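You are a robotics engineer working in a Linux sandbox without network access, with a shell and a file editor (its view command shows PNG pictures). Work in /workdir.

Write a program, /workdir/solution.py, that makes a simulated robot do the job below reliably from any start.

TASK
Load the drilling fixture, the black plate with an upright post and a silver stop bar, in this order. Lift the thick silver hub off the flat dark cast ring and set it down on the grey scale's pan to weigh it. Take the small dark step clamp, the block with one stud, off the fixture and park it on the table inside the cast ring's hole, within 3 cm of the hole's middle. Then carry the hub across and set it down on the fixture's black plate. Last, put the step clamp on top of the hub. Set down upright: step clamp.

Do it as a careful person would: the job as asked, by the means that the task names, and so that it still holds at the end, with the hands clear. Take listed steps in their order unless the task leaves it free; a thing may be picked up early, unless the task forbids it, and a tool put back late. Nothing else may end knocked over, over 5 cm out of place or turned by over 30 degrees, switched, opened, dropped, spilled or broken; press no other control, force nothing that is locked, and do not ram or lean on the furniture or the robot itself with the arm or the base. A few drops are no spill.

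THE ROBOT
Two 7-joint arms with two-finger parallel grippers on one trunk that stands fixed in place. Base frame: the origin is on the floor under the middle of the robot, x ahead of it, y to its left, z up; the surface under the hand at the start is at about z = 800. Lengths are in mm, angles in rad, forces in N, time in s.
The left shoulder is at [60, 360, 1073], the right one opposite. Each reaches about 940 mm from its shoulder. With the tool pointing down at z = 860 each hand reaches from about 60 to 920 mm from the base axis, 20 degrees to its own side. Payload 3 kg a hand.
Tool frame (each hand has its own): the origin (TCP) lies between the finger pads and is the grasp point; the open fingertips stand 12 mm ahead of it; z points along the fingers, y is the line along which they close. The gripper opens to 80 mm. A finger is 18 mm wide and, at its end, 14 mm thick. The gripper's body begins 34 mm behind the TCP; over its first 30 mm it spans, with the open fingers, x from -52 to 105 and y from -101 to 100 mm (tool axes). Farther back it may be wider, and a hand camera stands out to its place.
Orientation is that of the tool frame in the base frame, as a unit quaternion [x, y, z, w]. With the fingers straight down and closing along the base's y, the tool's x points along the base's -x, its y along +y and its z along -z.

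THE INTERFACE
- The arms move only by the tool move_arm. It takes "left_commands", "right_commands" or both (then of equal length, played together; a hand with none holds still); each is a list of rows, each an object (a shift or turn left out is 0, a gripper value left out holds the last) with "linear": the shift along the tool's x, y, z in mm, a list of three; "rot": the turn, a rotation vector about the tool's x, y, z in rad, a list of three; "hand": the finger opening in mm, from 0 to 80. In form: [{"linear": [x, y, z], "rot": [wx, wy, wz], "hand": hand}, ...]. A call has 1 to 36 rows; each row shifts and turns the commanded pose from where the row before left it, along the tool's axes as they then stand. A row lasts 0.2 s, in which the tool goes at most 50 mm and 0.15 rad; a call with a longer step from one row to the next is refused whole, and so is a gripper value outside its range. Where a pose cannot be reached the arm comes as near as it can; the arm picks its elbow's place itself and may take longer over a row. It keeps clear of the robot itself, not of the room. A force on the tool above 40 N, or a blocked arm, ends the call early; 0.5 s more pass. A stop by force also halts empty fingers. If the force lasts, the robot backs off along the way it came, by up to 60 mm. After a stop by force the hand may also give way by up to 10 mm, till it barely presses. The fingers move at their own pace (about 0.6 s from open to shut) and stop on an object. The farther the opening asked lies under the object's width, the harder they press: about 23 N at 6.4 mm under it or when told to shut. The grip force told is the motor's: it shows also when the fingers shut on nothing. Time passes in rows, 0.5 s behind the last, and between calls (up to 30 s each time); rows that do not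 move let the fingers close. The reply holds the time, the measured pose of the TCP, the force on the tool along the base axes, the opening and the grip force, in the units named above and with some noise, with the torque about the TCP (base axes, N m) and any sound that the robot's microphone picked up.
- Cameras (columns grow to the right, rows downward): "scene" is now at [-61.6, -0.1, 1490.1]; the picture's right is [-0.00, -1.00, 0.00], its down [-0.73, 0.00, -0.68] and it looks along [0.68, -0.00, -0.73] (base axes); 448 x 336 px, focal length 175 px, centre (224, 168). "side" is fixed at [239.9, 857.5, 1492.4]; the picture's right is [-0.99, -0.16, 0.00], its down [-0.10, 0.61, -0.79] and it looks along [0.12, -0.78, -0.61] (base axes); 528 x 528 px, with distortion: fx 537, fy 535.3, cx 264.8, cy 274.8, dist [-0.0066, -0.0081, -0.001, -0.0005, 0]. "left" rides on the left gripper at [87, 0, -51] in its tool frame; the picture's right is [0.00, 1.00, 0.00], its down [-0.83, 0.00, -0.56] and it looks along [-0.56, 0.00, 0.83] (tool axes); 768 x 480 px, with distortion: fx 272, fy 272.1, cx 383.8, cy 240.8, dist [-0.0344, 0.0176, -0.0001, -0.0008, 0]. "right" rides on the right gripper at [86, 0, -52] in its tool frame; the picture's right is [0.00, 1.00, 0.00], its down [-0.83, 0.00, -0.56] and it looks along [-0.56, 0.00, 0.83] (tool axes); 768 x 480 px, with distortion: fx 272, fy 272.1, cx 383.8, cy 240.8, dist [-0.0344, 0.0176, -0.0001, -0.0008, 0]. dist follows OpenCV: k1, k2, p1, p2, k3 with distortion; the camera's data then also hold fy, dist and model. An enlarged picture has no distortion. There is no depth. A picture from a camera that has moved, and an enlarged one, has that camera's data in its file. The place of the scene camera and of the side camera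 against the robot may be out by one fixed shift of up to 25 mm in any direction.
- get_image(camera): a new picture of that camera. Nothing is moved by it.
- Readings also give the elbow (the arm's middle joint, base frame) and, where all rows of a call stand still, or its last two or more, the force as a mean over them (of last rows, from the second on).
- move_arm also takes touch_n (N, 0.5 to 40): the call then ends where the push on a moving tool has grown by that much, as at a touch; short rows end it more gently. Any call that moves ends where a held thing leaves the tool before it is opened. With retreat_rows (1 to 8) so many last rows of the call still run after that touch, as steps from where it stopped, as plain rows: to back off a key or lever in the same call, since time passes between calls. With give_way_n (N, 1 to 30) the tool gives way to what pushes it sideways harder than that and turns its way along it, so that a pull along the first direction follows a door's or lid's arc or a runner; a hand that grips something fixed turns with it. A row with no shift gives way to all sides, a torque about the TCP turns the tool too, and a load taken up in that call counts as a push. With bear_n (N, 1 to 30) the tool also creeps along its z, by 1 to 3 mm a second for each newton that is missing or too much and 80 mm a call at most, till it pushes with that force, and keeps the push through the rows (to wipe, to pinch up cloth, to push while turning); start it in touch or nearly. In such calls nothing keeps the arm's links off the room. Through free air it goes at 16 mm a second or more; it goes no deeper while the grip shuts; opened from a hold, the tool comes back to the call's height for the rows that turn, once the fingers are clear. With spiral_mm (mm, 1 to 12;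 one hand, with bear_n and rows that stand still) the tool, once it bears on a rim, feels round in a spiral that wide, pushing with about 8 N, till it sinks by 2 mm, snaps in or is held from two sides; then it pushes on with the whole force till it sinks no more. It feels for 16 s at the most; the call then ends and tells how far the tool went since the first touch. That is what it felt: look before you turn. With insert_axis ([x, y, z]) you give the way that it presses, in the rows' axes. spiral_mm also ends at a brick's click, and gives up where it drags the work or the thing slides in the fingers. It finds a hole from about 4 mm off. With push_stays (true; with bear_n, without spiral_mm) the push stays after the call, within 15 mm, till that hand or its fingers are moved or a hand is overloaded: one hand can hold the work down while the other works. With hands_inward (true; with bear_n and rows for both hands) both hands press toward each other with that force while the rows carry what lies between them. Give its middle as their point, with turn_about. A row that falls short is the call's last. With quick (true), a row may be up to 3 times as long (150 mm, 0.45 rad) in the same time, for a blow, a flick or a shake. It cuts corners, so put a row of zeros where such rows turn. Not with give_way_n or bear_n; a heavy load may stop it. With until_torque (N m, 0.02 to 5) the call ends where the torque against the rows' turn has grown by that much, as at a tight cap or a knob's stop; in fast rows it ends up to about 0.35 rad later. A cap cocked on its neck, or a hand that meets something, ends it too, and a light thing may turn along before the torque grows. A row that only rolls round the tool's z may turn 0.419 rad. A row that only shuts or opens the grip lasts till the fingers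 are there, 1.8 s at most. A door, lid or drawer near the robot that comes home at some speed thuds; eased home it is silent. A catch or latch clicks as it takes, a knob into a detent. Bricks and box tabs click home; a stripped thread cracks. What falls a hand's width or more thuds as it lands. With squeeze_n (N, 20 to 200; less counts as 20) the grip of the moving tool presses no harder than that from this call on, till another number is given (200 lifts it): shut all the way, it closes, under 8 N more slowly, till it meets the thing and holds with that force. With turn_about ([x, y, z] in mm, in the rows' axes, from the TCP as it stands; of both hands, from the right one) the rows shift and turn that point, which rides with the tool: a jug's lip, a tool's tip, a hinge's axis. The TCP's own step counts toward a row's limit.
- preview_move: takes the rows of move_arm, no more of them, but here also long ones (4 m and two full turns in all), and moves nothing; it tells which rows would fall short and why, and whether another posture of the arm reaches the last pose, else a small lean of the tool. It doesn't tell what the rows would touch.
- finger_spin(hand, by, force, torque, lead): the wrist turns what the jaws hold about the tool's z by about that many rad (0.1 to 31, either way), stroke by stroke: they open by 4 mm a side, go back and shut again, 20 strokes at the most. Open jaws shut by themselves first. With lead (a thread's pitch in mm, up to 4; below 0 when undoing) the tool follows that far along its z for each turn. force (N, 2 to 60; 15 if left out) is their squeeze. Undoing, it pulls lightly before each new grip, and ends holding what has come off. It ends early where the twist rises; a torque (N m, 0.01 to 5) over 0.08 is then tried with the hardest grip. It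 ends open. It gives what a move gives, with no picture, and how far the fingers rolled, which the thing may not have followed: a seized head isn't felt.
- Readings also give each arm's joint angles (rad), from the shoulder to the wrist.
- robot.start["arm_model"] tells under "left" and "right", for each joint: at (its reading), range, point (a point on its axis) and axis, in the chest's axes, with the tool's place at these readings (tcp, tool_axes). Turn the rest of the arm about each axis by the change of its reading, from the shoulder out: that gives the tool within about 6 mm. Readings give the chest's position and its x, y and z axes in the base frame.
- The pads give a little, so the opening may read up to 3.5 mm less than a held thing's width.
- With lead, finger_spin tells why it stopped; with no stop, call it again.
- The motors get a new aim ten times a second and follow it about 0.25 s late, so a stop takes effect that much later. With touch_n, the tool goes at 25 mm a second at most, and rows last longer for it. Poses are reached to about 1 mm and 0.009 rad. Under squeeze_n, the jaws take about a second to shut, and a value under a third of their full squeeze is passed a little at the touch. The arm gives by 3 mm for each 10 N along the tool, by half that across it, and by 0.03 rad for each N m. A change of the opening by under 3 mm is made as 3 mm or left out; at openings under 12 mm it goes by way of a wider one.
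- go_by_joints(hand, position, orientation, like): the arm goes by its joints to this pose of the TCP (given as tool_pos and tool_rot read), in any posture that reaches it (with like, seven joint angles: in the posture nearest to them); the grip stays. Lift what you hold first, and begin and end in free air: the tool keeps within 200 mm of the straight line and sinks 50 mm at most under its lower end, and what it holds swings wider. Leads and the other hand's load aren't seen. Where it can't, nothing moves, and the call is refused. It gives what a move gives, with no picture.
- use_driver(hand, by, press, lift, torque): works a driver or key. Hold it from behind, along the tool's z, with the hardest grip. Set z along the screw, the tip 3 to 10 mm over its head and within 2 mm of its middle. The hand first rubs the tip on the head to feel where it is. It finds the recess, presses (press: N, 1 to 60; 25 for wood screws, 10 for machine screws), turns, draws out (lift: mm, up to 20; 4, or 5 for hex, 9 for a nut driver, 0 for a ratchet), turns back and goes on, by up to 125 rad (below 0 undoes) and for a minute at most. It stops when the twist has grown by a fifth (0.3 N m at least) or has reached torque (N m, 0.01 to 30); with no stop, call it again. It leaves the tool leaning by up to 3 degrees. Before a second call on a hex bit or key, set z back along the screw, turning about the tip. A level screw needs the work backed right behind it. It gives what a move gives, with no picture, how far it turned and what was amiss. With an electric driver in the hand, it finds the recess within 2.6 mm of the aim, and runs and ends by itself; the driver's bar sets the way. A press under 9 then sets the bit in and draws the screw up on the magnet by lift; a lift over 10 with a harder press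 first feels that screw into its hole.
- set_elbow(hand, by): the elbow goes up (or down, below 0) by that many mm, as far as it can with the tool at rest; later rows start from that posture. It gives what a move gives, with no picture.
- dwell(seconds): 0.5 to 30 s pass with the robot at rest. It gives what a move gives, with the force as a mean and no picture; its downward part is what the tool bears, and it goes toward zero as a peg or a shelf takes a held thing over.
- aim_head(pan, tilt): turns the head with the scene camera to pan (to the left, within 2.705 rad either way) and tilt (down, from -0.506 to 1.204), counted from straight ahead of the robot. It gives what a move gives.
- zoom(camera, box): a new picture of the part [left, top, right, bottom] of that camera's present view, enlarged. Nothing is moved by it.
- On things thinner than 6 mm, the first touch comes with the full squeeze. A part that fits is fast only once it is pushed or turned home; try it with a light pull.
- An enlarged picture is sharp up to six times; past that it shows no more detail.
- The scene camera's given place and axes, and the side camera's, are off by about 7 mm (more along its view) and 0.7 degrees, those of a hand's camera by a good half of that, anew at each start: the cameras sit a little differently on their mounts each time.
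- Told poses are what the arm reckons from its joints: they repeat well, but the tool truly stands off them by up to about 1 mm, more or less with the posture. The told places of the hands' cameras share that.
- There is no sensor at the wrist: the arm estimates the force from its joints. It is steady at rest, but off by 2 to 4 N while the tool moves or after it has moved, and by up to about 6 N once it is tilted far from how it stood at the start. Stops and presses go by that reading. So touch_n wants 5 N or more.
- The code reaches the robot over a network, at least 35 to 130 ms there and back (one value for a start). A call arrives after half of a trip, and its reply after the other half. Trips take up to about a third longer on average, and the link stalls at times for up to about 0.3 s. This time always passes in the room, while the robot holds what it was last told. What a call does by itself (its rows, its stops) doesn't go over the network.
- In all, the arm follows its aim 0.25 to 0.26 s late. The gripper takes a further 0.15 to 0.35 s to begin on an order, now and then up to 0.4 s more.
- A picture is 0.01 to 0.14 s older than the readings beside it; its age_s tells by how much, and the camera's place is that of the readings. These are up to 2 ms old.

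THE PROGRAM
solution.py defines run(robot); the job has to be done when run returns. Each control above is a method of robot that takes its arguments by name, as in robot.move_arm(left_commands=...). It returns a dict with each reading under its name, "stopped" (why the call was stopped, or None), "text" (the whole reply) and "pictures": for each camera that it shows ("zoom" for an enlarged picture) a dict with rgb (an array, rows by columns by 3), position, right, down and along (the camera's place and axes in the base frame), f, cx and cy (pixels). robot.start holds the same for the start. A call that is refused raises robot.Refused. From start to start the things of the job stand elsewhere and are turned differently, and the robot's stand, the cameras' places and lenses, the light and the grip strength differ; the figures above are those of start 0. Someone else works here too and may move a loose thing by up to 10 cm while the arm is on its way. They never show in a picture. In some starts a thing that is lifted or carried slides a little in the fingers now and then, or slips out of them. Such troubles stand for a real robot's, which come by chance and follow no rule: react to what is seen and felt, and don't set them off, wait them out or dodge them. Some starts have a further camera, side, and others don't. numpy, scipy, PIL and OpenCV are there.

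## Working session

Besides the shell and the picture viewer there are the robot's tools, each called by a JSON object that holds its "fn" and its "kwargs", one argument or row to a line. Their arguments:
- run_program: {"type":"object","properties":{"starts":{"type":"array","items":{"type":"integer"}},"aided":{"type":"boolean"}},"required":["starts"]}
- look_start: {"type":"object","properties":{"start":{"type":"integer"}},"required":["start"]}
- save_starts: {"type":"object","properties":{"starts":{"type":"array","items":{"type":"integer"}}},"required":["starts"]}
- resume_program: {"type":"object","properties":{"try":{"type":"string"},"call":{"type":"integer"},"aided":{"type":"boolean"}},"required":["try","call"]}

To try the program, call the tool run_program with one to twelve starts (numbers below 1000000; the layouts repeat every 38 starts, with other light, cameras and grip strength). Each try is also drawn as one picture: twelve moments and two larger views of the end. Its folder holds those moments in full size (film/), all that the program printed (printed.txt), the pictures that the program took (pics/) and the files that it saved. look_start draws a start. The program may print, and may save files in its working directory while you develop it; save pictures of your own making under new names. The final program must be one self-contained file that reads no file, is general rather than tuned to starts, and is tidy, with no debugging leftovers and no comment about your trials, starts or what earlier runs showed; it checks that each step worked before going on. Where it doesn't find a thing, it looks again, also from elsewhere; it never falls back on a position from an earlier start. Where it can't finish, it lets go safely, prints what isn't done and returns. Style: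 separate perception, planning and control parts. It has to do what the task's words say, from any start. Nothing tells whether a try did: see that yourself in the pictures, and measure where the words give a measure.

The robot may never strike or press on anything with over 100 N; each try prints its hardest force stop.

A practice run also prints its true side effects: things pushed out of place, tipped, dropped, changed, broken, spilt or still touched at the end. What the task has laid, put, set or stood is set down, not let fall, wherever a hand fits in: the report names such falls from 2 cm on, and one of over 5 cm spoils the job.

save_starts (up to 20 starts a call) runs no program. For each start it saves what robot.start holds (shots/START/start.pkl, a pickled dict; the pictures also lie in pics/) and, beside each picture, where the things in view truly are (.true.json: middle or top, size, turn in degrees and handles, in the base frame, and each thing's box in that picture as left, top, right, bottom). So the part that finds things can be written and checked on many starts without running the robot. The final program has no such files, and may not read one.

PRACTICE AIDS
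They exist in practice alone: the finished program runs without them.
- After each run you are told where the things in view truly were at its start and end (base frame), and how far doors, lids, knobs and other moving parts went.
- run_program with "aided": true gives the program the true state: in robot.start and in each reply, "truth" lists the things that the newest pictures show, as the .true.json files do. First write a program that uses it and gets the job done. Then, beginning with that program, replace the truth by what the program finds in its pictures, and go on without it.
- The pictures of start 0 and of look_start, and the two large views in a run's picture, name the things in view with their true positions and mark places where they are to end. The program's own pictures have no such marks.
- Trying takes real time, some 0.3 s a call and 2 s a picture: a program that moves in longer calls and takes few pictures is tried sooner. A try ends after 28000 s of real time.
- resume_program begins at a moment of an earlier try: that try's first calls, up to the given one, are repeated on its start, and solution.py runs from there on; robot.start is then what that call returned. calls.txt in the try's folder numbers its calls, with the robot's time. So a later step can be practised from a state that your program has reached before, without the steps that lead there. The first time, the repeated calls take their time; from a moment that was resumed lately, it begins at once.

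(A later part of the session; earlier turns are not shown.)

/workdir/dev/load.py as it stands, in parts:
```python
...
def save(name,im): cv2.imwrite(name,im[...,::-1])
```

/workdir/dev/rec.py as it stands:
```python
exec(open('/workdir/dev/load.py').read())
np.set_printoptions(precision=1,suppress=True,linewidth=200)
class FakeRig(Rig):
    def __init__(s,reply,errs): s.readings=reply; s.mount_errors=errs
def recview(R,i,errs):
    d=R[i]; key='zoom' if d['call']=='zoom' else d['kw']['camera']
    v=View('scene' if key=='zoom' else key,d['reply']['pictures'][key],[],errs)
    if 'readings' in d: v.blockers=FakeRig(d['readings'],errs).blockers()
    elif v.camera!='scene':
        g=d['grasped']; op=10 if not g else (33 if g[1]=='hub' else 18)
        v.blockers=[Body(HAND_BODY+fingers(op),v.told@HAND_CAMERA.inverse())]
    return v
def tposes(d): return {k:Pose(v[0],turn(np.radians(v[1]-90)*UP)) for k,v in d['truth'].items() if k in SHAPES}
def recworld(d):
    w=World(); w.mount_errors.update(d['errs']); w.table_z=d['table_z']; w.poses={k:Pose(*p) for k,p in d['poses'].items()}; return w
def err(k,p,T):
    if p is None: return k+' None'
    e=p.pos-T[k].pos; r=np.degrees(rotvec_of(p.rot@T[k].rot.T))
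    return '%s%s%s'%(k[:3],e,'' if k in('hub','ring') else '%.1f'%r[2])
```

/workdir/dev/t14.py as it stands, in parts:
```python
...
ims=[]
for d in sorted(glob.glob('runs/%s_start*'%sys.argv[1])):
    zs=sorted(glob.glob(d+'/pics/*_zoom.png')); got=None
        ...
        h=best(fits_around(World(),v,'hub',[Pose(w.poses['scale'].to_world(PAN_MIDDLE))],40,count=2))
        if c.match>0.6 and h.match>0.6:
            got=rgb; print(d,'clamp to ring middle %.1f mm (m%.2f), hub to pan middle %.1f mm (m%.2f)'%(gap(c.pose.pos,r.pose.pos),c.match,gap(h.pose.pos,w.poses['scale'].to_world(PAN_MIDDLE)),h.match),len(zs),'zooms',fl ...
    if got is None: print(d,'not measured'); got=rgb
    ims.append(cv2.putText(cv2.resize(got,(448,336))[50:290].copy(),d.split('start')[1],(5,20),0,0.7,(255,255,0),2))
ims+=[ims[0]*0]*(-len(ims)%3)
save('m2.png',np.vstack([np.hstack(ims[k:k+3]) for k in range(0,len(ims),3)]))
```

{"fn": "run_program", "kwargs": {
  "starts": [1025,1026,1027,1028,1029,1030,1031],
  "aided": false
}}

```text
start 1025: the program ran to its end; ended at 209 s after 105 calls; force stops 0; side effects: none; picture: runs/021_start1025/film.png
truly, at the start (base frame, mm): aluminium hub middle [650.0, -254.0, 846.0], turned 90.0 degrees; parts scale pan top [602.0, 206.0, 818.0], turned 90.0 degrees; step clamp middle [550.0, -54.0, 850.0], turned 90.0 degrees; long wooden table top [700.0, 75.0, 800.0], turned 90.0 degrees; drilling fixture middle [540.0, -24.0, 870.0], turned 90.0 degrees; parts scale middle [620.0, 206.0, 809.0], turned 90.0 degrees; parts scale tare button middle [706.0, 261.0, 819.0], slid to -0.0 (shut 0.0, open 2.0); cast ring blank middle [650.0, -254.0, 808.0], turned 90.0 degrees
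truly, at the end (base frame, mm): aluminium hub middle [567.0, -44.0, 855.0], turned 90.0 degrees; parts scale pan top [602.0, 206.0, 818.0], turned 90.0 degrees; step clamp middle [566.0, -42.0, 910.0], turned 90.0 degrees; long wooden table top [700.0, 75.0, 800.0], turned 90.0 degrees; drilling fixture middle [540.0, -24.0, 870.0], turned 90.0 degrees
truly, parts that move: parts scale tare button slides from 0 (shut) to 2 (open) mm: -0 at the start, -0 to -0 on the way, -0 at the end
done: weigh the hub on the scale
done: park the clamp in the ring's hole
done: set the hub on the fixture's plate
done: put the clamp on the hub

start 1026: the program ran to its end; ended at 268 s after 124 calls; force stops 0; side effects: none; picture: runs/021_start1026/film.png
truly, at the start (base frame, mm): aluminium hub middle [508.0, -255.0, 846.0], turned 90.0 degrees; parts scale pan top [460.0, 205.0, 818.0], turned 90.0 degrees; step clamp middle [408.0, -55.0, 850.0], turned 90.0 degrees; long wooden table top [600.0, -25.0, 800.0], turned 90.0 degrees; drilling fixture middle [398.0, -25.0, 870.0], turned 90.0 degrees; cast ring blank middle [508.0, -255.0, 808.0], turned 90.0 degrees; parts scale tare button middle [564.0, 260.0, 819.0], slid to -0.0 (shut 0.0, open 2.0); spare chuck jaw middle [708.0, -25.0, 820.0], turned 90.0 degrees; parts scale middle [478.0, 205.0, 809.0], turned 90.0 degrees
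truly, at the end (base frame, mm): aluminium hub middle [423.0, -44.0, 855.0], turned 89.0 degrees; parts scale pan top [460.0, 205.0, 818.0], turned 90.0 degrees; step clamp middle [424.0, -43.0, 910.0], turned 89.0 degrees; long wooden table top [600.0, -25.0, 800.0], turned 90.0 degrees; drilling fixture middle [398.0, -25.0, 870.0], turned 90.0 degrees
truly, parts that move: parts scale tare button slides from 0 (shut) to 2 (open) mm: -0 at the start, -0 to -0 on the way, -0 at the end
done: weigh the hub on the scale
done: park the clamp in the ring's hole
done: set the hub on the fixture's plate
done: put the clamp on the hub

start 1027: the program ran to its end; ended at 228 s after 107 calls; force stops 0; side effects: none; picture: runs/021_start1027/film.png
truly, at the start (base frame, mm): aluminium hub middle [600.0, -347.0, 846.0], turned 90.0 degrees; parts scale pan top [552.0, 113.0, 818.0], turned 90.0 degrees; step clamp middle [500.0, -147.0, 850.0], turned 90.0 degrees; long wooden table top [650.0, 75.0, 800.0], turned 90.0 degrees; drilling fixture middle [490.0, -117.0, 870.0], turned 90.0 degrees; parts scale middle [570.0, 113.0, 809.0], turned 90.0 degrees; parts scale tare button middle [656.0, 168.0, 819.0], slid to -0.0 (shut 0.0, open 2.0); cast ring blank middle [600.0, -347.0, 808.0], turned 90.0 degrees; spare chuck jaw middle [800.0, -117.0, 820.0], turned 90.0 degrees
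truly, at the end (base frame, mm): aluminium hub middle [515.0, -137.0, 855.0], turned 90.0 degrees; parts scale pan top [552.0, 113.0, 818.0], turned 90.0 degrees; step clamp middle [515.0, -136.0, 910.0], turned 90.0 degrees; long wooden table top [650.0, 75.0, 800.0], turned 90.0 degrees; drilling fixture middle [490.0, -117.0, 870.0], turned 90.0 degrees
truly, parts that move: parts scale tare button slides from 0 (shut) to 2 (open) mm: -0 at the start, -0 to -0 on the way, -0 at the end
done: weigh the hub on the scale
done: park the clamp in the ring's hole
done: set the hub on the fixture's plate
done: put the clamp on the hub

start 1028: the program ran to its end; ended at 211 s after 107 calls; force stops 0; side effects: none; picture: runs/021_start1028/film.png
truly, at the start (base frame, mm): aluminium hub middle [600.0, -367.0, 846.0], turned 90.0 degrees; parts scale pan top [552.0, 93.0, 818.0], turned 90.0 degrees; step clamp middle [500.0, -167.0, 850.0], turned 90.0 degrees; long wooden table top [650.0, -25.0, 800.0], turned 90.0 degrees; drilling fixture middle [490.0, -137.0, 870.0], turned 90.0 degrees; parts scale tare button middle [656.0, 148.0, 819.0], slid to -0.0 (shut 0.0, open 2.0); parts scale middle [570.0, 93.0, 809.0], turned 90.0 degrees; cast ring blank middle [600.0, -367.0, 808.0], turned 90.0 degrees
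truly, at the end (base frame, mm): aluminium hub middle [515.0, -154.0, 855.0], turned 90.0 degrees; parts scale pan top [552.0, 93.0, 818.0], turned 90.0 degrees; step clamp middle [515.0, -154.0, 910.0], turned 90.0 degrees; long wooden table top [650.0, -25.0, 800.0], turned 90.0 degrees; drilling fixture middle [490.0, -137.0, 870.0], turned 90.0 degrees
truly, parts that move: parts scale tare button slides from 0 (shut) to 2 (open) mm: -0 at the start, -0 to -0 on the way, -0 at the end
done: weigh the hub on the scale
done: park the clamp in the ring's hole
done: set the hub on the fixture's plate
done: put the clamp on the hub

start 1029: the program ran to its end; ended at 310 s after 138 calls; force stops 0; side effects: none; picture: runs/021_start1029/film.png
truly, at the start (base frame, mm): aluminium hub middle [600.0, -153.0, 846.0], turned 90.0 degrees; parts scale pan top [552.0, 307.0, 818.0], turned 90.0 degrees; step clamp middle [500.0, 47.0, 850.0], turned 90.0 degrees; long wooden table top [650.0, 25.0, 800.0], turned 90.0 degrees; drilling fixture middle [490.0, 77.0, 870.0], turned 90.0 degrees; cast ring blank middle [600.0, -153.0, 808.0], turned 90.0 degrees; parts scale middle [570.0, 307.0, 809.0], turned 90.0 degrees; parts scale tare button middle [656.0, 362.0, 819.0], slid to -0.0 (shut 0.0, open 2.0); spare chuck jaw middle [800.0, 77.0, 820.0], turned 90.0 degrees
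truly, at the end (base frame, mm): aluminium hub middle [514.0, 58.0, 855.0], turned 89.0 degrees; parts scale pan top [552.0, 307.0, 818.0], turned 90.0 degrees; step clamp middle [513.0, 58.0, 910.0], turned 85.0 degrees; long wooden table top [650.0, 25.0, 800.0], turned 90.0 degrees; drilling fixture middle [490.0, 77.0, 870.0], turned 90.0 degrees
truly, parts that move: parts scale tare button slides from 0 (shut) to 2 (open) mm: -0 at the start, -0 to -0 on the way, -0 at the end
done: weigh the hub on the scale
park the clamp in the ring's hole: the clamp is not in sight
done: park the clamp in the ring's hole
done: set the hub on the fixture's plate
done: put the clamp on the hub

start 1030: the program ran to its end; ended at 217 s after 107 calls; force stops 0; side effects: none; picture: runs/021_start1030/film.png
truly, at the start (base frame, mm): aluminium hub middle [550.0, -409.0, 846.0], turned 90.0 degrees; parts scale pan top [502.0, 51.0, 818.0], turned 90.0 degrees; step clamp middle [450.0, -209.0, 850.0], turned 90.0 degrees; long wooden table top [600.0, -25.0, 800.0], turned 90.0 degrees; drilling fixture middle [440.0, -179.0, 870.0], turned 90.0 degrees; cast ring blank middle [550.0, -409.0, 808.0], turned 90.0 degrees; parts scale middle [520.0, 51.0, 809.0], turned 90.0 degrees; parts scale tare button middle [606.0, 106.0, 819.0], slid to -0.0 (shut 0.0, open 2.0)
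truly, at the end (base frame, mm): aluminium hub middle [465.0, -197.0, 855.0], turned 90.0 degrees; parts scale pan top [502.0, 51.0, 818.0], turned 90.0 degrees; step clamp middle [464.0, -196.0, 910.0], turned 90.0 degrees; long wooden table top [600.0, -25.0, 800.0], turned 90.0 degrees; drilling fixture middle [440.0, -179.0, 870.0], turned 90.0 degrees; cast ring blank middle [550.0, -409.0, 808.0], turned 90.0 degrees
truly, parts that move: parts scale tare button slides from 0 (shut) to 2 (open) mm: -0 at the start, -0 to -0 on the way, -0 at the end
done: weigh the hub on the scale
done: park the clamp in the ring's hole
done: set the hub on the fixture's plate
done: put the clamp on the hub

start 1031: the program ran to its end; ended at 254 s after 123 calls; force stops 0; side effects: none; picture: runs/021_start1031/film.png
truly, at the start (base frame, mm): aluminium hub middle [650.0, -237.0, 846.0], turned 90.0 degrees; parts scale pan top [602.0, 223.0, 818.0], turned 90.0 degrees; step clamp middle [550.0, -37.0, 850.0], turned 90.0 degrees; long wooden table top [700.0, 75.0, 800.0], turned 90.0 degrees; drilling fixture middle [540.0, -7.0, 870.0], turned 90.0 degrees; parts scale middle [620.0, 223.0, 809.0], turned 90.0 degrees; parts scale tare button middle [706.0, 278.0, 819.0], slid to -0.0 (shut 0.0, open 2.0); cast ring blank middle [650.0, -237.0, 808.0], turned 90.0 degrees
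truly, at the end (base frame, mm): aluminium hub middle [565.0, -26.0, 855.0], turned 90.0 degrees; parts scale pan top [602.0, 223.0, 818.0], turned 90.0 degrees; step clamp middle [564.0, -27.0, 910.0], turned 90.0 degrees; long wooden table top [700.0, 75.0, 800.0], turned 90.0 degrees; drilling fixture middle [540.0, -7.0, 870.0], turned 90.0 degrees
truly, parts that move: parts scale tare button slides from 0 (shut) to 2 (open) mm: -0 at the start, -0 to -0 on the way, -0 at the end
done: weigh the hub on the scale
done: park the clamp in the ring's hole
done: set the hub on the fixture's plate
done: put the clamp on the hub
```

{"fn": "run_program", "kwargs": {
  "starts": [1032,1033,1034,1035,1036,1037,1038],
  "aided": false
}}

```text
start 1032: the program ran to its end; ended at 211 s after 107 calls; force stops 0; side effects: none; picture: runs/022_start1032/film.png
truly, at the start (base frame, mm): aluminium hub middle [550.0, -63.0, 846.0], turned 90.0 degrees; parts scale pan top [502.0, 397.0, 818.0], turned 90.0 degrees; step clamp middle [450.0, 137.0, 850.0], turned 90.0 degrees; long wooden table top [600.0, 25.0, 800.0], turned 90.0 degrees; drilling fixture middle [440.0, 167.0, 870.0], turned 90.0 degrees; parts scale middle [520.0, 397.0, 809.0], turned 90.0 degrees; cast ring blank middle [550.0, -63.0, 808.0], turned 90.0 degrees; parts scale tare button middle [606.0, 452.0, 819.0], slid to -0.0 (shut 0.0, open 2.0); spare chuck jaw middle [750.0, 167.0, 820.0], turned 90.0 degrees
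truly, at the end (base frame, mm): aluminium hub middle [466.0, 148.0, 855.0], turned 90.0 degrees; parts scale pan top [502.0, 397.0, 818.0], turned 90.0 degrees; step clamp middle [466.0, 147.0, 910.0], turned 90.0 degrees; long wooden table top [600.0, 25.0, 800.0], turned 90.0 degrees; drilling fixture middle [440.0, 167.0, 870.0], turned 90.0 degrees; parts scale middle [520.0, 397.0, 809.0], turned 90.0 degrees; parts scale tare button middle [606.0, 452.0, 819.0], slid to -0.0 (shut 0.0, open 2.0)
truly, parts that move: parts scale tare button slides from 0 (shut) to 2 (open) mm: -0 at the start, -0 to -0 on the way, -0 at the end
done: weigh the hub on the scale
done: park the clamp in the ring's hole
done: set the hub on the fixture's plate
done: put the clamp on the hub

start 1033: the program ran to its end; ended at 213 s after 112 calls; force stops 0; side effects: none; picture: runs/022_start1033/film.png
truly, at the start (base frame, mm): aluminium hub middle [550.0, -407.0, 846.0], turned 90.0 degrees; parts scale pan top [502.0, 53.0, 818.0], turned 90.0 degrees; step clamp middle [450.0, -207.0, 850.0], turned 90.0 degrees; long wooden table top [600.0, -25.0, 800.0], turned 90.0 degrees; drilling fixture middle [440.0, -177.0, 870.0], turned 90.0 degrees; parts scale middle [520.0, 53.0, 809.0], turned 90.0 degrees; cast ring blank middle [550.0, -407.0, 808.0], turned 90.0 degrees; parts scale tare button middle [606.0, 108.0, 819.0], slid to -0.0 (shut 0.0, open 2.0)
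truly, at the end (base frame, mm): aluminium hub middle [466.0, -196.0, 855.0], turned 90.0 degrees; parts scale pan top [502.0, 53.0, 818.0], turned 90.0 degrees; step clamp middle [466.0, -195.0, 910.0], turned 90.0 degrees; long wooden table top [600.0, -25.0, 800.0], turned 90.0 degrees; drilling fixture middle [440.0, -177.0, 870.0], turned 90.0 degrees; cast ring blank middle [550.0, -407.0, 808.0], turned 90.0 degrees
truly, parts that move: parts scale tare button slides from 0 (shut) to 2 (open) mm: -0 at the start, -0 to -0 on the way, -0 at the end
done: weigh the hub on the scale
done: park the clamp in the ring's hole
done: set the hub on the fixture's plate
done: put the clamp on the hub

start 1034: the program ran to its end; ended at 284 s after 140 calls; force stops 0; side effects: none; picture: runs/022_start1034/film.png
truly, at the start (base frame, mm): aluminium hub middle [600.0, -218.0, 846.0], turned 90.0 degrees; parts scale pan top [552.0, 242.0, 818.0], turned 90.0 degrees; step clamp middle [500.0, -18.0, 850.0], turned 90.0 degrees; long wooden table top [650.0, -25.0, 800.0], turned 90.0 degrees; drilling fixture middle [490.0, 12.0, 870.0], turned 90.0 degrees; cast ring blank middle [600.0, -218.0, 808.0], turned 90.0 degrees; parts scale middle [570.0, 242.0, 809.0], turned 90.0 degrees; parts scale tare button middle [656.0, 297.0, 819.0], slid to -0.0 (shut 0.0, open 2.0); spare chuck jaw middle [800.0, 12.0, 820.0], turned 90.0 degrees
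truly, at the end (base frame, mm): aluminium hub middle [515.0, -6.0, 855.0], turned 89.0 degrees; parts scale pan top [552.0, 242.0, 818.0], turned 90.0 degrees; step clamp middle [515.0, -6.0, 910.0], turned 92.0 degrees; long wooden table top [650.0, -25.0, 800.0], turned 90.0 degrees; drilling fixture middle [490.0, 12.0, 870.0], turned 90.0 degrees
truly, parts that move: parts scale tare button slides from 0 (shut) to 2 (open) mm: -0 at the start, -0 to -0 on the way, -0 at the end
done: weigh the hub on the scale
done: park the clamp in the ring's hole
done: set the hub on the fixture's plate
put the clamp on the hub: the clamp slipped out of the fingers
done: put the clamp on the hub

start 1035: the program ran to its end; ended at 207 s after 107 calls; force stops 0; side effects: none; picture: runs/022_start1035/film.png
truly, at the start (base frame, mm): aluminium hub middle [550.0, -161.0, 846.0], turned 90.0 degrees; parts scale pan top [502.0, 299.0, 818.0], turned 90.0 degrees; step clamp middle [450.0, 39.0, 850.0], turned 90.0 degrees; long wooden table top [600.0, -25.0, 800.0], turned 90.0 degrees; drilling fixture middle [440.0, 69.0, 870.0], turned 90.0 degrees; parts scale middle [520.0, 299.0, 809.0], turned 90.0 degrees; parts scale tare button middle [606.0, 354.0, 819.0], slid to -0.0 (shut 0.0, open 2.0); cast ring blank middle [550.0, -161.0, 808.0], turned 90.0 degrees; spare chuck jaw middle [750.0, 69.0, 820.0], turned 90.0 degrees
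truly, at the end (base frame, mm): aluminium hub middle [465.0, 50.0, 855.0], turned 89.0 degrees; parts scale pan top [502.0, 299.0, 818.0], turned 90.0 degrees; step clamp middle [465.0, 50.0, 910.0], turned 90.0 degrees; long wooden table top [600.0, -25.0, 800.0], turned 90.0 degrees; drilling fixture middle [440.0, 69.0, 870.0], turned 90.0 degrees; parts scale middle [520.0, 299.0, 809.0], turned 90.0 degrees
truly, parts that move: parts scale tare button slides from 0 (shut) to 2 (open) mm: -0 at the start, -0 to -0 on the way, -0 at the end
done: weigh the hub on the scale
done: park the clamp in the ring's hole
done: set the hub on the fixture's plate
done: put the clamp on the hub

start 1036: the program ran to its end; ended at 249 s after 118 calls; force stops 0; side effects: none; picture: runs/022_start1036/film.png
truly, at the start (base frame, mm): aluminium hub middle [550.0, -55.0, 846.0], turned 90.0 degrees; parts scale pan top [502.0, 405.0, 818.0], turned 90.0 degrees; step clamp middle [450.0, 145.0, 850.0], turned 90.0 degrees; long wooden table top [600.0, 75.0, 800.0], turned 90.0 degrees; drilling fixture middle [440.0, 175.0, 870.0], turned 90.0 degrees; cast ring blank middle [550.0, -55.0, 808.0], turned 90.0 degrees; parts scale middle [520.0, 405.0, 809.0], turned 90.0 degrees; parts scale tare button middle [606.0, 460.0, 819.0], slid to -0.0 (shut 0.0, open 2.0)
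truly, at the end (base frame, mm): aluminium hub middle [463.0, 156.0, 855.0], turned 90.0 degrees; parts scale pan top [502.0, 405.0, 818.0], turned 90.0 degrees; step clamp middle [463.0, 156.0, 910.0], turned 87.0 degrees; long wooden table top [600.0, 75.0, 800.0], turned 90.0 degrees; drilling fixture middle [440.0, 175.0, 870.0], turned 90.0 degrees; parts scale middle [520.0, 405.0, 809.0], turned 90.0 degrees; parts scale tare button middle [606.0, 460.0, 819.0], slid to -0.0 (shut 0.0, open 2.0)
truly, parts that move: parts scale tare button slides from 0 (shut) to 2 (open) mm: -0 at the start, -0 to -0 on the way, -0 at the end
done: weigh the hub on the scale
park the clamp in the ring's hole: the clamp is not where it was
done: park the clamp in the ring's hole
done: set the hub on the fixture's plate
done: put the clamp on the hub

start 1037: the program ran to its end; ended at 209 s after 107 calls; force stops 0; side effects: none; picture: runs/022_start1037/film.png
truly, at the start (base frame, mm): aluminium hub middle [550.0, -137.0, 846.0], turned 90.0 degrees; parts scale pan top [502.0, 323.0, 818.0], turned 90.0 degrees; step clamp middle [450.0, 63.0, 850.0], turned 90.0 degrees; long wooden table top [600.0, 25.0, 800.0], turned 90.0 degrees; drilling fixture middle [440.0, 93.0, 870.0], turned 90.0 degrees; parts scale middle [520.0, 323.0, 809.0], turned 90.0 degrees; parts scale tare button middle [606.0, 378.0, 819.0], slid to -0.0 (shut 0.0, open 2.0); cast ring blank middle [550.0, -137.0, 808.0], turned 90.0 degrees; spare chuck jaw middle [750.0, 93.0, 820.0], turned 90.0 degrees
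truly, at the end (base frame, mm): aluminium hub middle [466.0, 75.0, 855.0], turned 90.0 degrees; parts scale pan top [502.0, 323.0, 818.0], turned 90.0 degrees; step clamp middle [466.0, 75.0, 910.0], turned 90.0 degrees; long wooden table top [600.0, 25.0, 800.0], turned 90.0 degrees; drilling fixture middle [440.0, 93.0, 870.0], turned 90.0 degrees; parts scale middle [520.0, 323.0, 809.0], turned 90.0 degrees; parts scale tare button middle [606.0, 378.0, 819.0], slid to -0.0 (shut 0.0, open 2.0)
truly, parts that move: parts scale tare button slides from 0 (shut) to 2 (open) mm: -0 at the start, -0 to -0 on the way, -0 at the end
done: weigh the hub on the scale
done: park the clamp in the ring's hole
done: set the hub on the fixture's plate
done: put the clamp on the hub

start 1038: the program ran to its end; ended at 239 s after 120 calls; force stops 0; side effects: none; picture: runs/022_start1038/film.png
truly, at the start (base frame, mm): aluminium hub middle [600.0, -29.0, 846.0], turned 90.0 degrees; parts scale pan top [552.0, 431.0, 818.0], turned 90.0 degrees; step clamp middle [500.0, 171.0, 850.0], turned 90.0 degrees; long wooden table top [650.0, 75.0, 800.0], turned 90.0 degrees; drilling fixture middle [490.0, 201.0, 870.0], turned 90.0 degrees; parts scale middle [570.0, 431.0, 809.0], turned 90.0 degrees
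truly, at the end (base frame, mm): aluminium hub middle [515.0, 183.0, 855.0], turned 90.0 degrees; parts scale pan top [552.0, 431.0, 818.0], turned 90.0 degrees; step clamp middle [516.0, 183.0, 910.0], turned 89.0 degrees; long wooden table top [650.0, 75.0, 800.0], turned 90.0 degrees; drilling fixture middle [490.0, 201.0, 870.0], turned 90.0 degrees; parts scale middle [570.0, 431.0, 809.0], turned 90.0 degrees
truly, parts that move: parts scale tare button slides from 0 (shut) to 2 (open) mm: -0 at the start, -0 to -0 on the way, -0 at the end
done: weigh the hub on the scale
park the clamp in the ring's hole: the clamp is not where it was
done: park the clamp in the ring's hole
done: set the hub on the fixture's plate
done: put the clamp on the hub
```

```bash
cd /workdir; sed -i "s/glob.glob('runs\/%s_start\*'%sys.argv\[1\])/[g for a in sys.argv[1:] for g in glob.glob('runs\/%s*'%a)]/; s/h.match>0.6/h.match>0.5/; s/cv2.resize(got,(448,336))\[50:290\]/cv2.resize(got,(336,252))[35:215]/; s/-len(ims)%3/-len(ims)%5/; s/ims\[k:k+3\]/ims[k:k+5]/; s/len(ims),3)/len(ims),5)/" dev/t14.py; timeout 570 python dev/t14.py 019_start1009 020 021 022 | cut -c10-
```

```text
start1009 clamp to ring middle 2.7 mm (m0.82), hub to pan middle 35.7 mm (m0.57) 6 zooms
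start1013 clamp to ring middle 1.0 mm (m0.87), hub to pan middle 2.3 mm (m0.66) 6 zooms
start1014 clamp to ring middle 1.4 mm (m0.87), hub to pan middle 37.0 mm (m0.65) 6 zooms
start1015 clamp to ring middle 0.8 mm (m0.82), hub to pan middle 34.4 mm (m0.66) 7 zooms
start1016 clamp to ring middle 2.3 mm (m0.85), hub to pan middle 3.5 mm (m0.71) 6 zooms
start1017 clamp to ring middle 0.9 mm (m0.86), hub to pan middle 1.7 mm (m0.67) 6 zooms
start1018 clamp to ring middle 0.7 mm (m0.86), hub to pan middle 3.6 mm (m0.66) 7 zooms
start1019 not measured
start1020 clamp to ring middle 0.8 mm (m0.88), hub to pan middle 2.2 mm (m0.74) 8 zooms
start1021 clamp to ring middle 0.8 mm (m0.85), hub to pan middle 1.4 mm (m0.66) 6 zooms
start1022 clamp to ring middle 0.3 mm (m0.85), hub to pan middle 1.4 mm (m0.68) 7 zooms
start1023 clamp to ring middle 0.3 mm (m0.87), hub to pan middle 0.7 mm (m0.64) 7 zooms
start1024 clamp to ring middle 1.4 mm (m0.86), hub to pan middle 3.6 mm (m0.67) 6 zooms
start1025 clamp to ring middle 0.1 mm (m0.87), hub to pan middle 2.2 mm (m0.70) 6 zooms
start1026 clamp to ring middle 0.9 mm (m0.87), hub to pan middle 33.5 mm (m0.67) 7 zooms
start1027 clamp to ring middle 0.9 mm (m0.87), hub to pan middle 3.0 mm (m0.73) 6 zooms
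start1028 clamp to ring middle 1.1 mm (m0.84), hub to pan middle 2.7 mm (m0.67) 6 zooms
start1029 clamp to ring middle 0.9 mm (m0.84), hub to pan middle 3.0 mm (m0.68) 8 zooms
start1030 clamp to ring middle 0.5 mm (m0.87), hub to pan middle 1.3 mm (m0.73) 6 zooms
start1031 clamp to ring middle 1.4 mm (m0.85), hub to pan middle 2.8 mm (m0.67) 7 zooms
start1032 clamp to ring middle 0.4 mm (m0.88), hub to pan middle 0.9 mm (m0.62) 6 zooms
start1033 clamp to ring middle 0.3 mm (m0.87), hub to pan middle 1.9 mm (m0.70) 7 zooms
start1034 clamp to ring middle 1.3 mm (m0.88), hub to pan middle 1.4 mm (m0.66) 8 zooms
start1035 clamp to ring middle 1.2 mm (m0.87), hub to pan middle 1.9 mm (m0.67) 6 zooms
start1036 clamp to ring middle 0.9 mm (m0.86), hub to pan middle 1.4 mm (m0.65) 7 zooms
start1037 clamp to ring middle 1.2 mm (m0.83), hub to pan middle 0.9 mm (m0.67) 6 zooms
start1038 clamp to ring middle 2.0 mm (m0.82), hub to pan middle 33.5 mm (m0.54) 7 zooms
```

```bash
cd /workdir; python - <<'EOF'
import cv2,numpy as np,glob,json
# for each try: the stretches between two head reviews, with the number of hand pictures in each
for d in sorted(glob.glob('runs/019*')+glob.glob('runs/02[012]*')):
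    fs=sorted(glob.glob(d+'/pics/*.json')); parts=[]; cur=''
    for f in fs[4:]:
        k=f.split('_')[-1][:-5]
        if k=='zoom':
            if json.load(open(f))['f']<520: parts.append(cur); cur=''
        elif k!='scene': cur+=k[0]
    if len(parts)!=6: print(d[-4:],parts[2:],[l for l in open(d+'/printed.txt').read().splitlines() if not l.startswith('done')])
EOF
```

```text
1003 ['rrrrrrrrr', 'rrrrrr', 'lllllll', 'rrrrrrr', 'rrrrrr'] []
1005 ['rrrrrr', 'lllllll', 'rrrrrr', 'lllllll', 'rrrrrrr'] []
1007 ['rrrrrrrr', 'rrr', 'rrrrrr', 'lllllll', 'rrrrrrr'] ["park the clamp in the ring's hole: the clamp is not where it was"]
1008 ['llllllll', 'rrr', 'rrrrrrr', 'lllllll', 'rrrrrrr'] ["park the clamp in the ring's hole: the clamp is not where it was"]
1010 ['rrrrrrrrr', 'rrrrrr', 'rrrrr', 'lllllll', 'rrrrrr'] []
1018 ['rrrrrr', 'lllllll', 'rrrrrr', 'lllllll', 'rrrrrrr'] []
1019 ['rrrrrrrrr', 'rrr', 'rrrrrrr', 'lllllll', 'rrrrrrr'] ["park the clamp in the ring's hole: the clamp is not where it was"]
1020 ['rrrrrrrrr', 'rrr', 'rrrrrr', 'rrrrrr', 'rrrrrrr', 'rrrrrrr'] ["park the clamp in the ring's hole: the clamp is not where it was", "park the clamp in the ring's hole: the clamp slipped out of the fingers"]
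1022 ['rrrrrrrrr', 'rrr', 'rrrrrr', 'lllllll', 'rrrrrrr'] ["park the clamp in the ring's hole: the clamp is not where it was"]
1023 ['rrrrrrrrr', 'rrrrrr', 'lllllll', 'rrrr', 'rrrrrr'] []
1029 ['lllllllll', 'rrr', 'rrrrrrr', 'lllllll', 'rrrrrrr', 'llllll'] ["park the clamp in the ring's hole: the clamp is not in sight"]
1031 ['rrrrrr', 'lllllll', 'rrrrrr', 'lllllll', 'rrrrrrr'] []
1034 ['rrrrrrrrr', 'rrrrrrr', 'rrrrr', 'lllllll', 'rrrr', 'rrrrrrr'] ['put the clamp on the hub: the clamp slipped out of the fingers']
1036 ['lllllllll', 'lll', 'lllllll', 'lllllll', 'lllllll'] ["park the clamp in the ring's hole: the clamp is not where it was"]
1038 ['llllllllll', 'lll', 'lllllll', 'lllllll', 'lllllll'] ["park the clamp in the ring's hole: the clamp is not where it was"]
```

```bash
cd /workdir && ls -la solution.py && wc -l solution.py && python -m py_compile solution.py && echo ok && ls runs/020_start1019/pics | head -80 && cat runs/020_start1019/printed.txt && grep -nE "open\(|pickle|json|truth|imwrite|\.save\(" solution.py
```

```text
-rw-r--r-- 1 agent agent 69154 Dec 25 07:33 solution.py
1495 solution.py
ok
000_left.json
000_left.png
000_right.json
000_right.png
000_scene.json
000_scene.png
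000_side.json
000_side.png
005_scene.json
005_scene.png
006_zoom.json
006_zoom.png
009_left.json
009_left.png
011_left.json
011_left.png
014_left.json
014_left.png
018_right.json
018_right.png
020_right.json
020_right.png
023_right.json
023_right.png
026_zoom.json
026_zoom.png
029_right.json
029_right.png
032_right.json
032_right.png
037_right.json
037_right.png
040_right.json
040_right.png
042_right.json
042_right.png
045_right.json
045_right.png
047_right.json
047_right.png
050_right.json
050_right.png
055_right.json
055_right.png
057_zoom.json
057_zoom.png
061_right.json
061_right.png
064_right.json
064_right.png
067_right.json
067_right.png
069_zoom.json
069_zoom.png
073_right.json
073_right.png
075_right.json
075_right.png
080_right.json
080_right.png
082_right.json
082_right.png
084_right.json
084_right.png
087_right.json
087_right.png
093_right.json
093_right.png
095_zoom.json
095_zoom.png
098_left.json
098_left.png
101_left.json
101_left.png
106_left.json
106_left.png
108_left.json
108_left.png
110_left.json
110_left.png
done: weigh the hub on the scale
park the clamp in the ring's hole: the clamp is not where it was
done: park the clamp in the ring's hole
done: set the hub on the fixture's plate
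done: put the clamp on the hub
```

```bash
cd /workdir && cat dev/t14.py | head -80; for s in 1003 1010 1020 1023 1029 1034; do echo "== $s"; cat runs/*_start$s/printed.txt; done
```

```text
exec(open('/workdir/dev/rec.py').read())
import json
from PIL import Image
ims=[]
for d in sorted([g for a in sys.argv[1:] for g in glob.glob('runs/%s*'%a)]):
    zs=sorted(glob.glob(d+'/pics/*_zoom.png')); got=None
    def view(z):
        p=json.load(open(z[:-3]+'json')); p['rgb']=np.array(Image.open(z).convert('RGB')); return View('scene',p,[Body(HAND_BODY,Pose(np.array([0,0,5000.])))],zero()),p['rgb']
    w=World(); v,_=view(zs[0]); discover(w,v,WORK_AREA,520)
    for z in zs[2:]:
        v,rgb=view(z)
        try: r=best(fits_around(w.supposing('hub',Pose(np.zeros(3))),v,'ring',[w.poses['ring']],25,count=2))
        except KeyError: break
        w2=World(); w2.poses={'ring':r.pose}
        c=best(fits_around(w2,v,'clamp',[r.pose],40,count=4))
        h=best(fits_around(World(),v,'hub',[Pose(w.poses['scale'].to_world(PAN_MIDDLE))],40,count=2))
        if c.match>0.6 and h.match>0.5:
            got=rgb; print(d,'clamp to ring middle %.1f mm (m%.2f), hub to pan middle %.1f mm (m%.2f)'%(gap(c.pose.pos,r.pose.pos),c.match,gap(h.pose.pos,w.poses['scale'].to_world(PAN_MIDDLE)),h.match),len(zs),'zooms',flush=True); break
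    if got is None: print(d,'not measured'); got=rgb
    ims.append(cv2.putText(cv2.resize(got,(336,252))[35:215].copy(),d.split('start')[1],(5,20),0,0.7,(255,255,0),2))
ims+=[ims[0]*0]*(-len(ims)%5)
save('m2.png',np.vstack([np.hstack(ims[k:k+5]) for k in range(0,len(ims),5)]))
== 1003
done: weigh the hub on the scale
done: park the clamp in the ring's hole
done: set the hub on the fixture's plate
done: put the clamp on the hub
== 1010
done: weigh the hub on the scale
done: park the clamp in the ring's hole
done: set the hub on the fixture's plate
done: put the clamp on the hub
== 1020
done: weigh the hub on the scale
park the clamp in the ring's hole: the clamp is not where it was
park the clamp in the ring's hole: the clamp slipped out of the fingers
done: park the clamp in the ring's hole
done: set the hub on the fixture's plate
done: put the clamp on the hub
== 1023
done: weigh the hub on the scale
done: park the clamp in the ring's hole
done: set the hub on the fixture's plate
done: put the clamp on the hub
== 1029
done: weigh the hub on the scale
park the clamp in the ring's hole: the clamp is not in sight
done: park the clamp in the ring's hole
done: set the hub on the fixture's plate
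done: put the clamp on the hub
== 1034
done: weigh the hub on the scale
done: park the clamp in the ring's hole
done: set the hub on the fixture's plate
put the clamp on the hub: the clamp slipped out of the fingers
done: put the clamp on the hub
```

```bash
cd /workdir && python - <<'E'
from PIL import Image
import glob
zs=sorted(glob.glob('runs/020_start1019/pics/*_zoom.png'))
print(zs)
ims=[Image.open(z).convert('RGB') for z in zs]
w,h=ims[0].size; print(w,h)
W,H=640,int(640*h/w)
m=Image.new('RGB',(W*2,H*((len(ims)+1)//2)))
for i,im in enumerate(ims): m.paste(im.resize((W,H)),((i%2)*W,(i//2)*H))
m.save('chk1019.png')
E
```

```text
['runs/020_start1019/pics/006_zoom.png', 'runs/020_start1019/pics/026_zoom.png', 'runs/020_start1019/pics/057_zoom.png', 'runs/020_start1019/pics/069_zoom.png', 'runs/020_start1019/pics/095_zoom.png', 'runs/020_start1019/pics/119_zoom.png', 'runs/020_start1019/pics/143_zoom.png']
448 336
```

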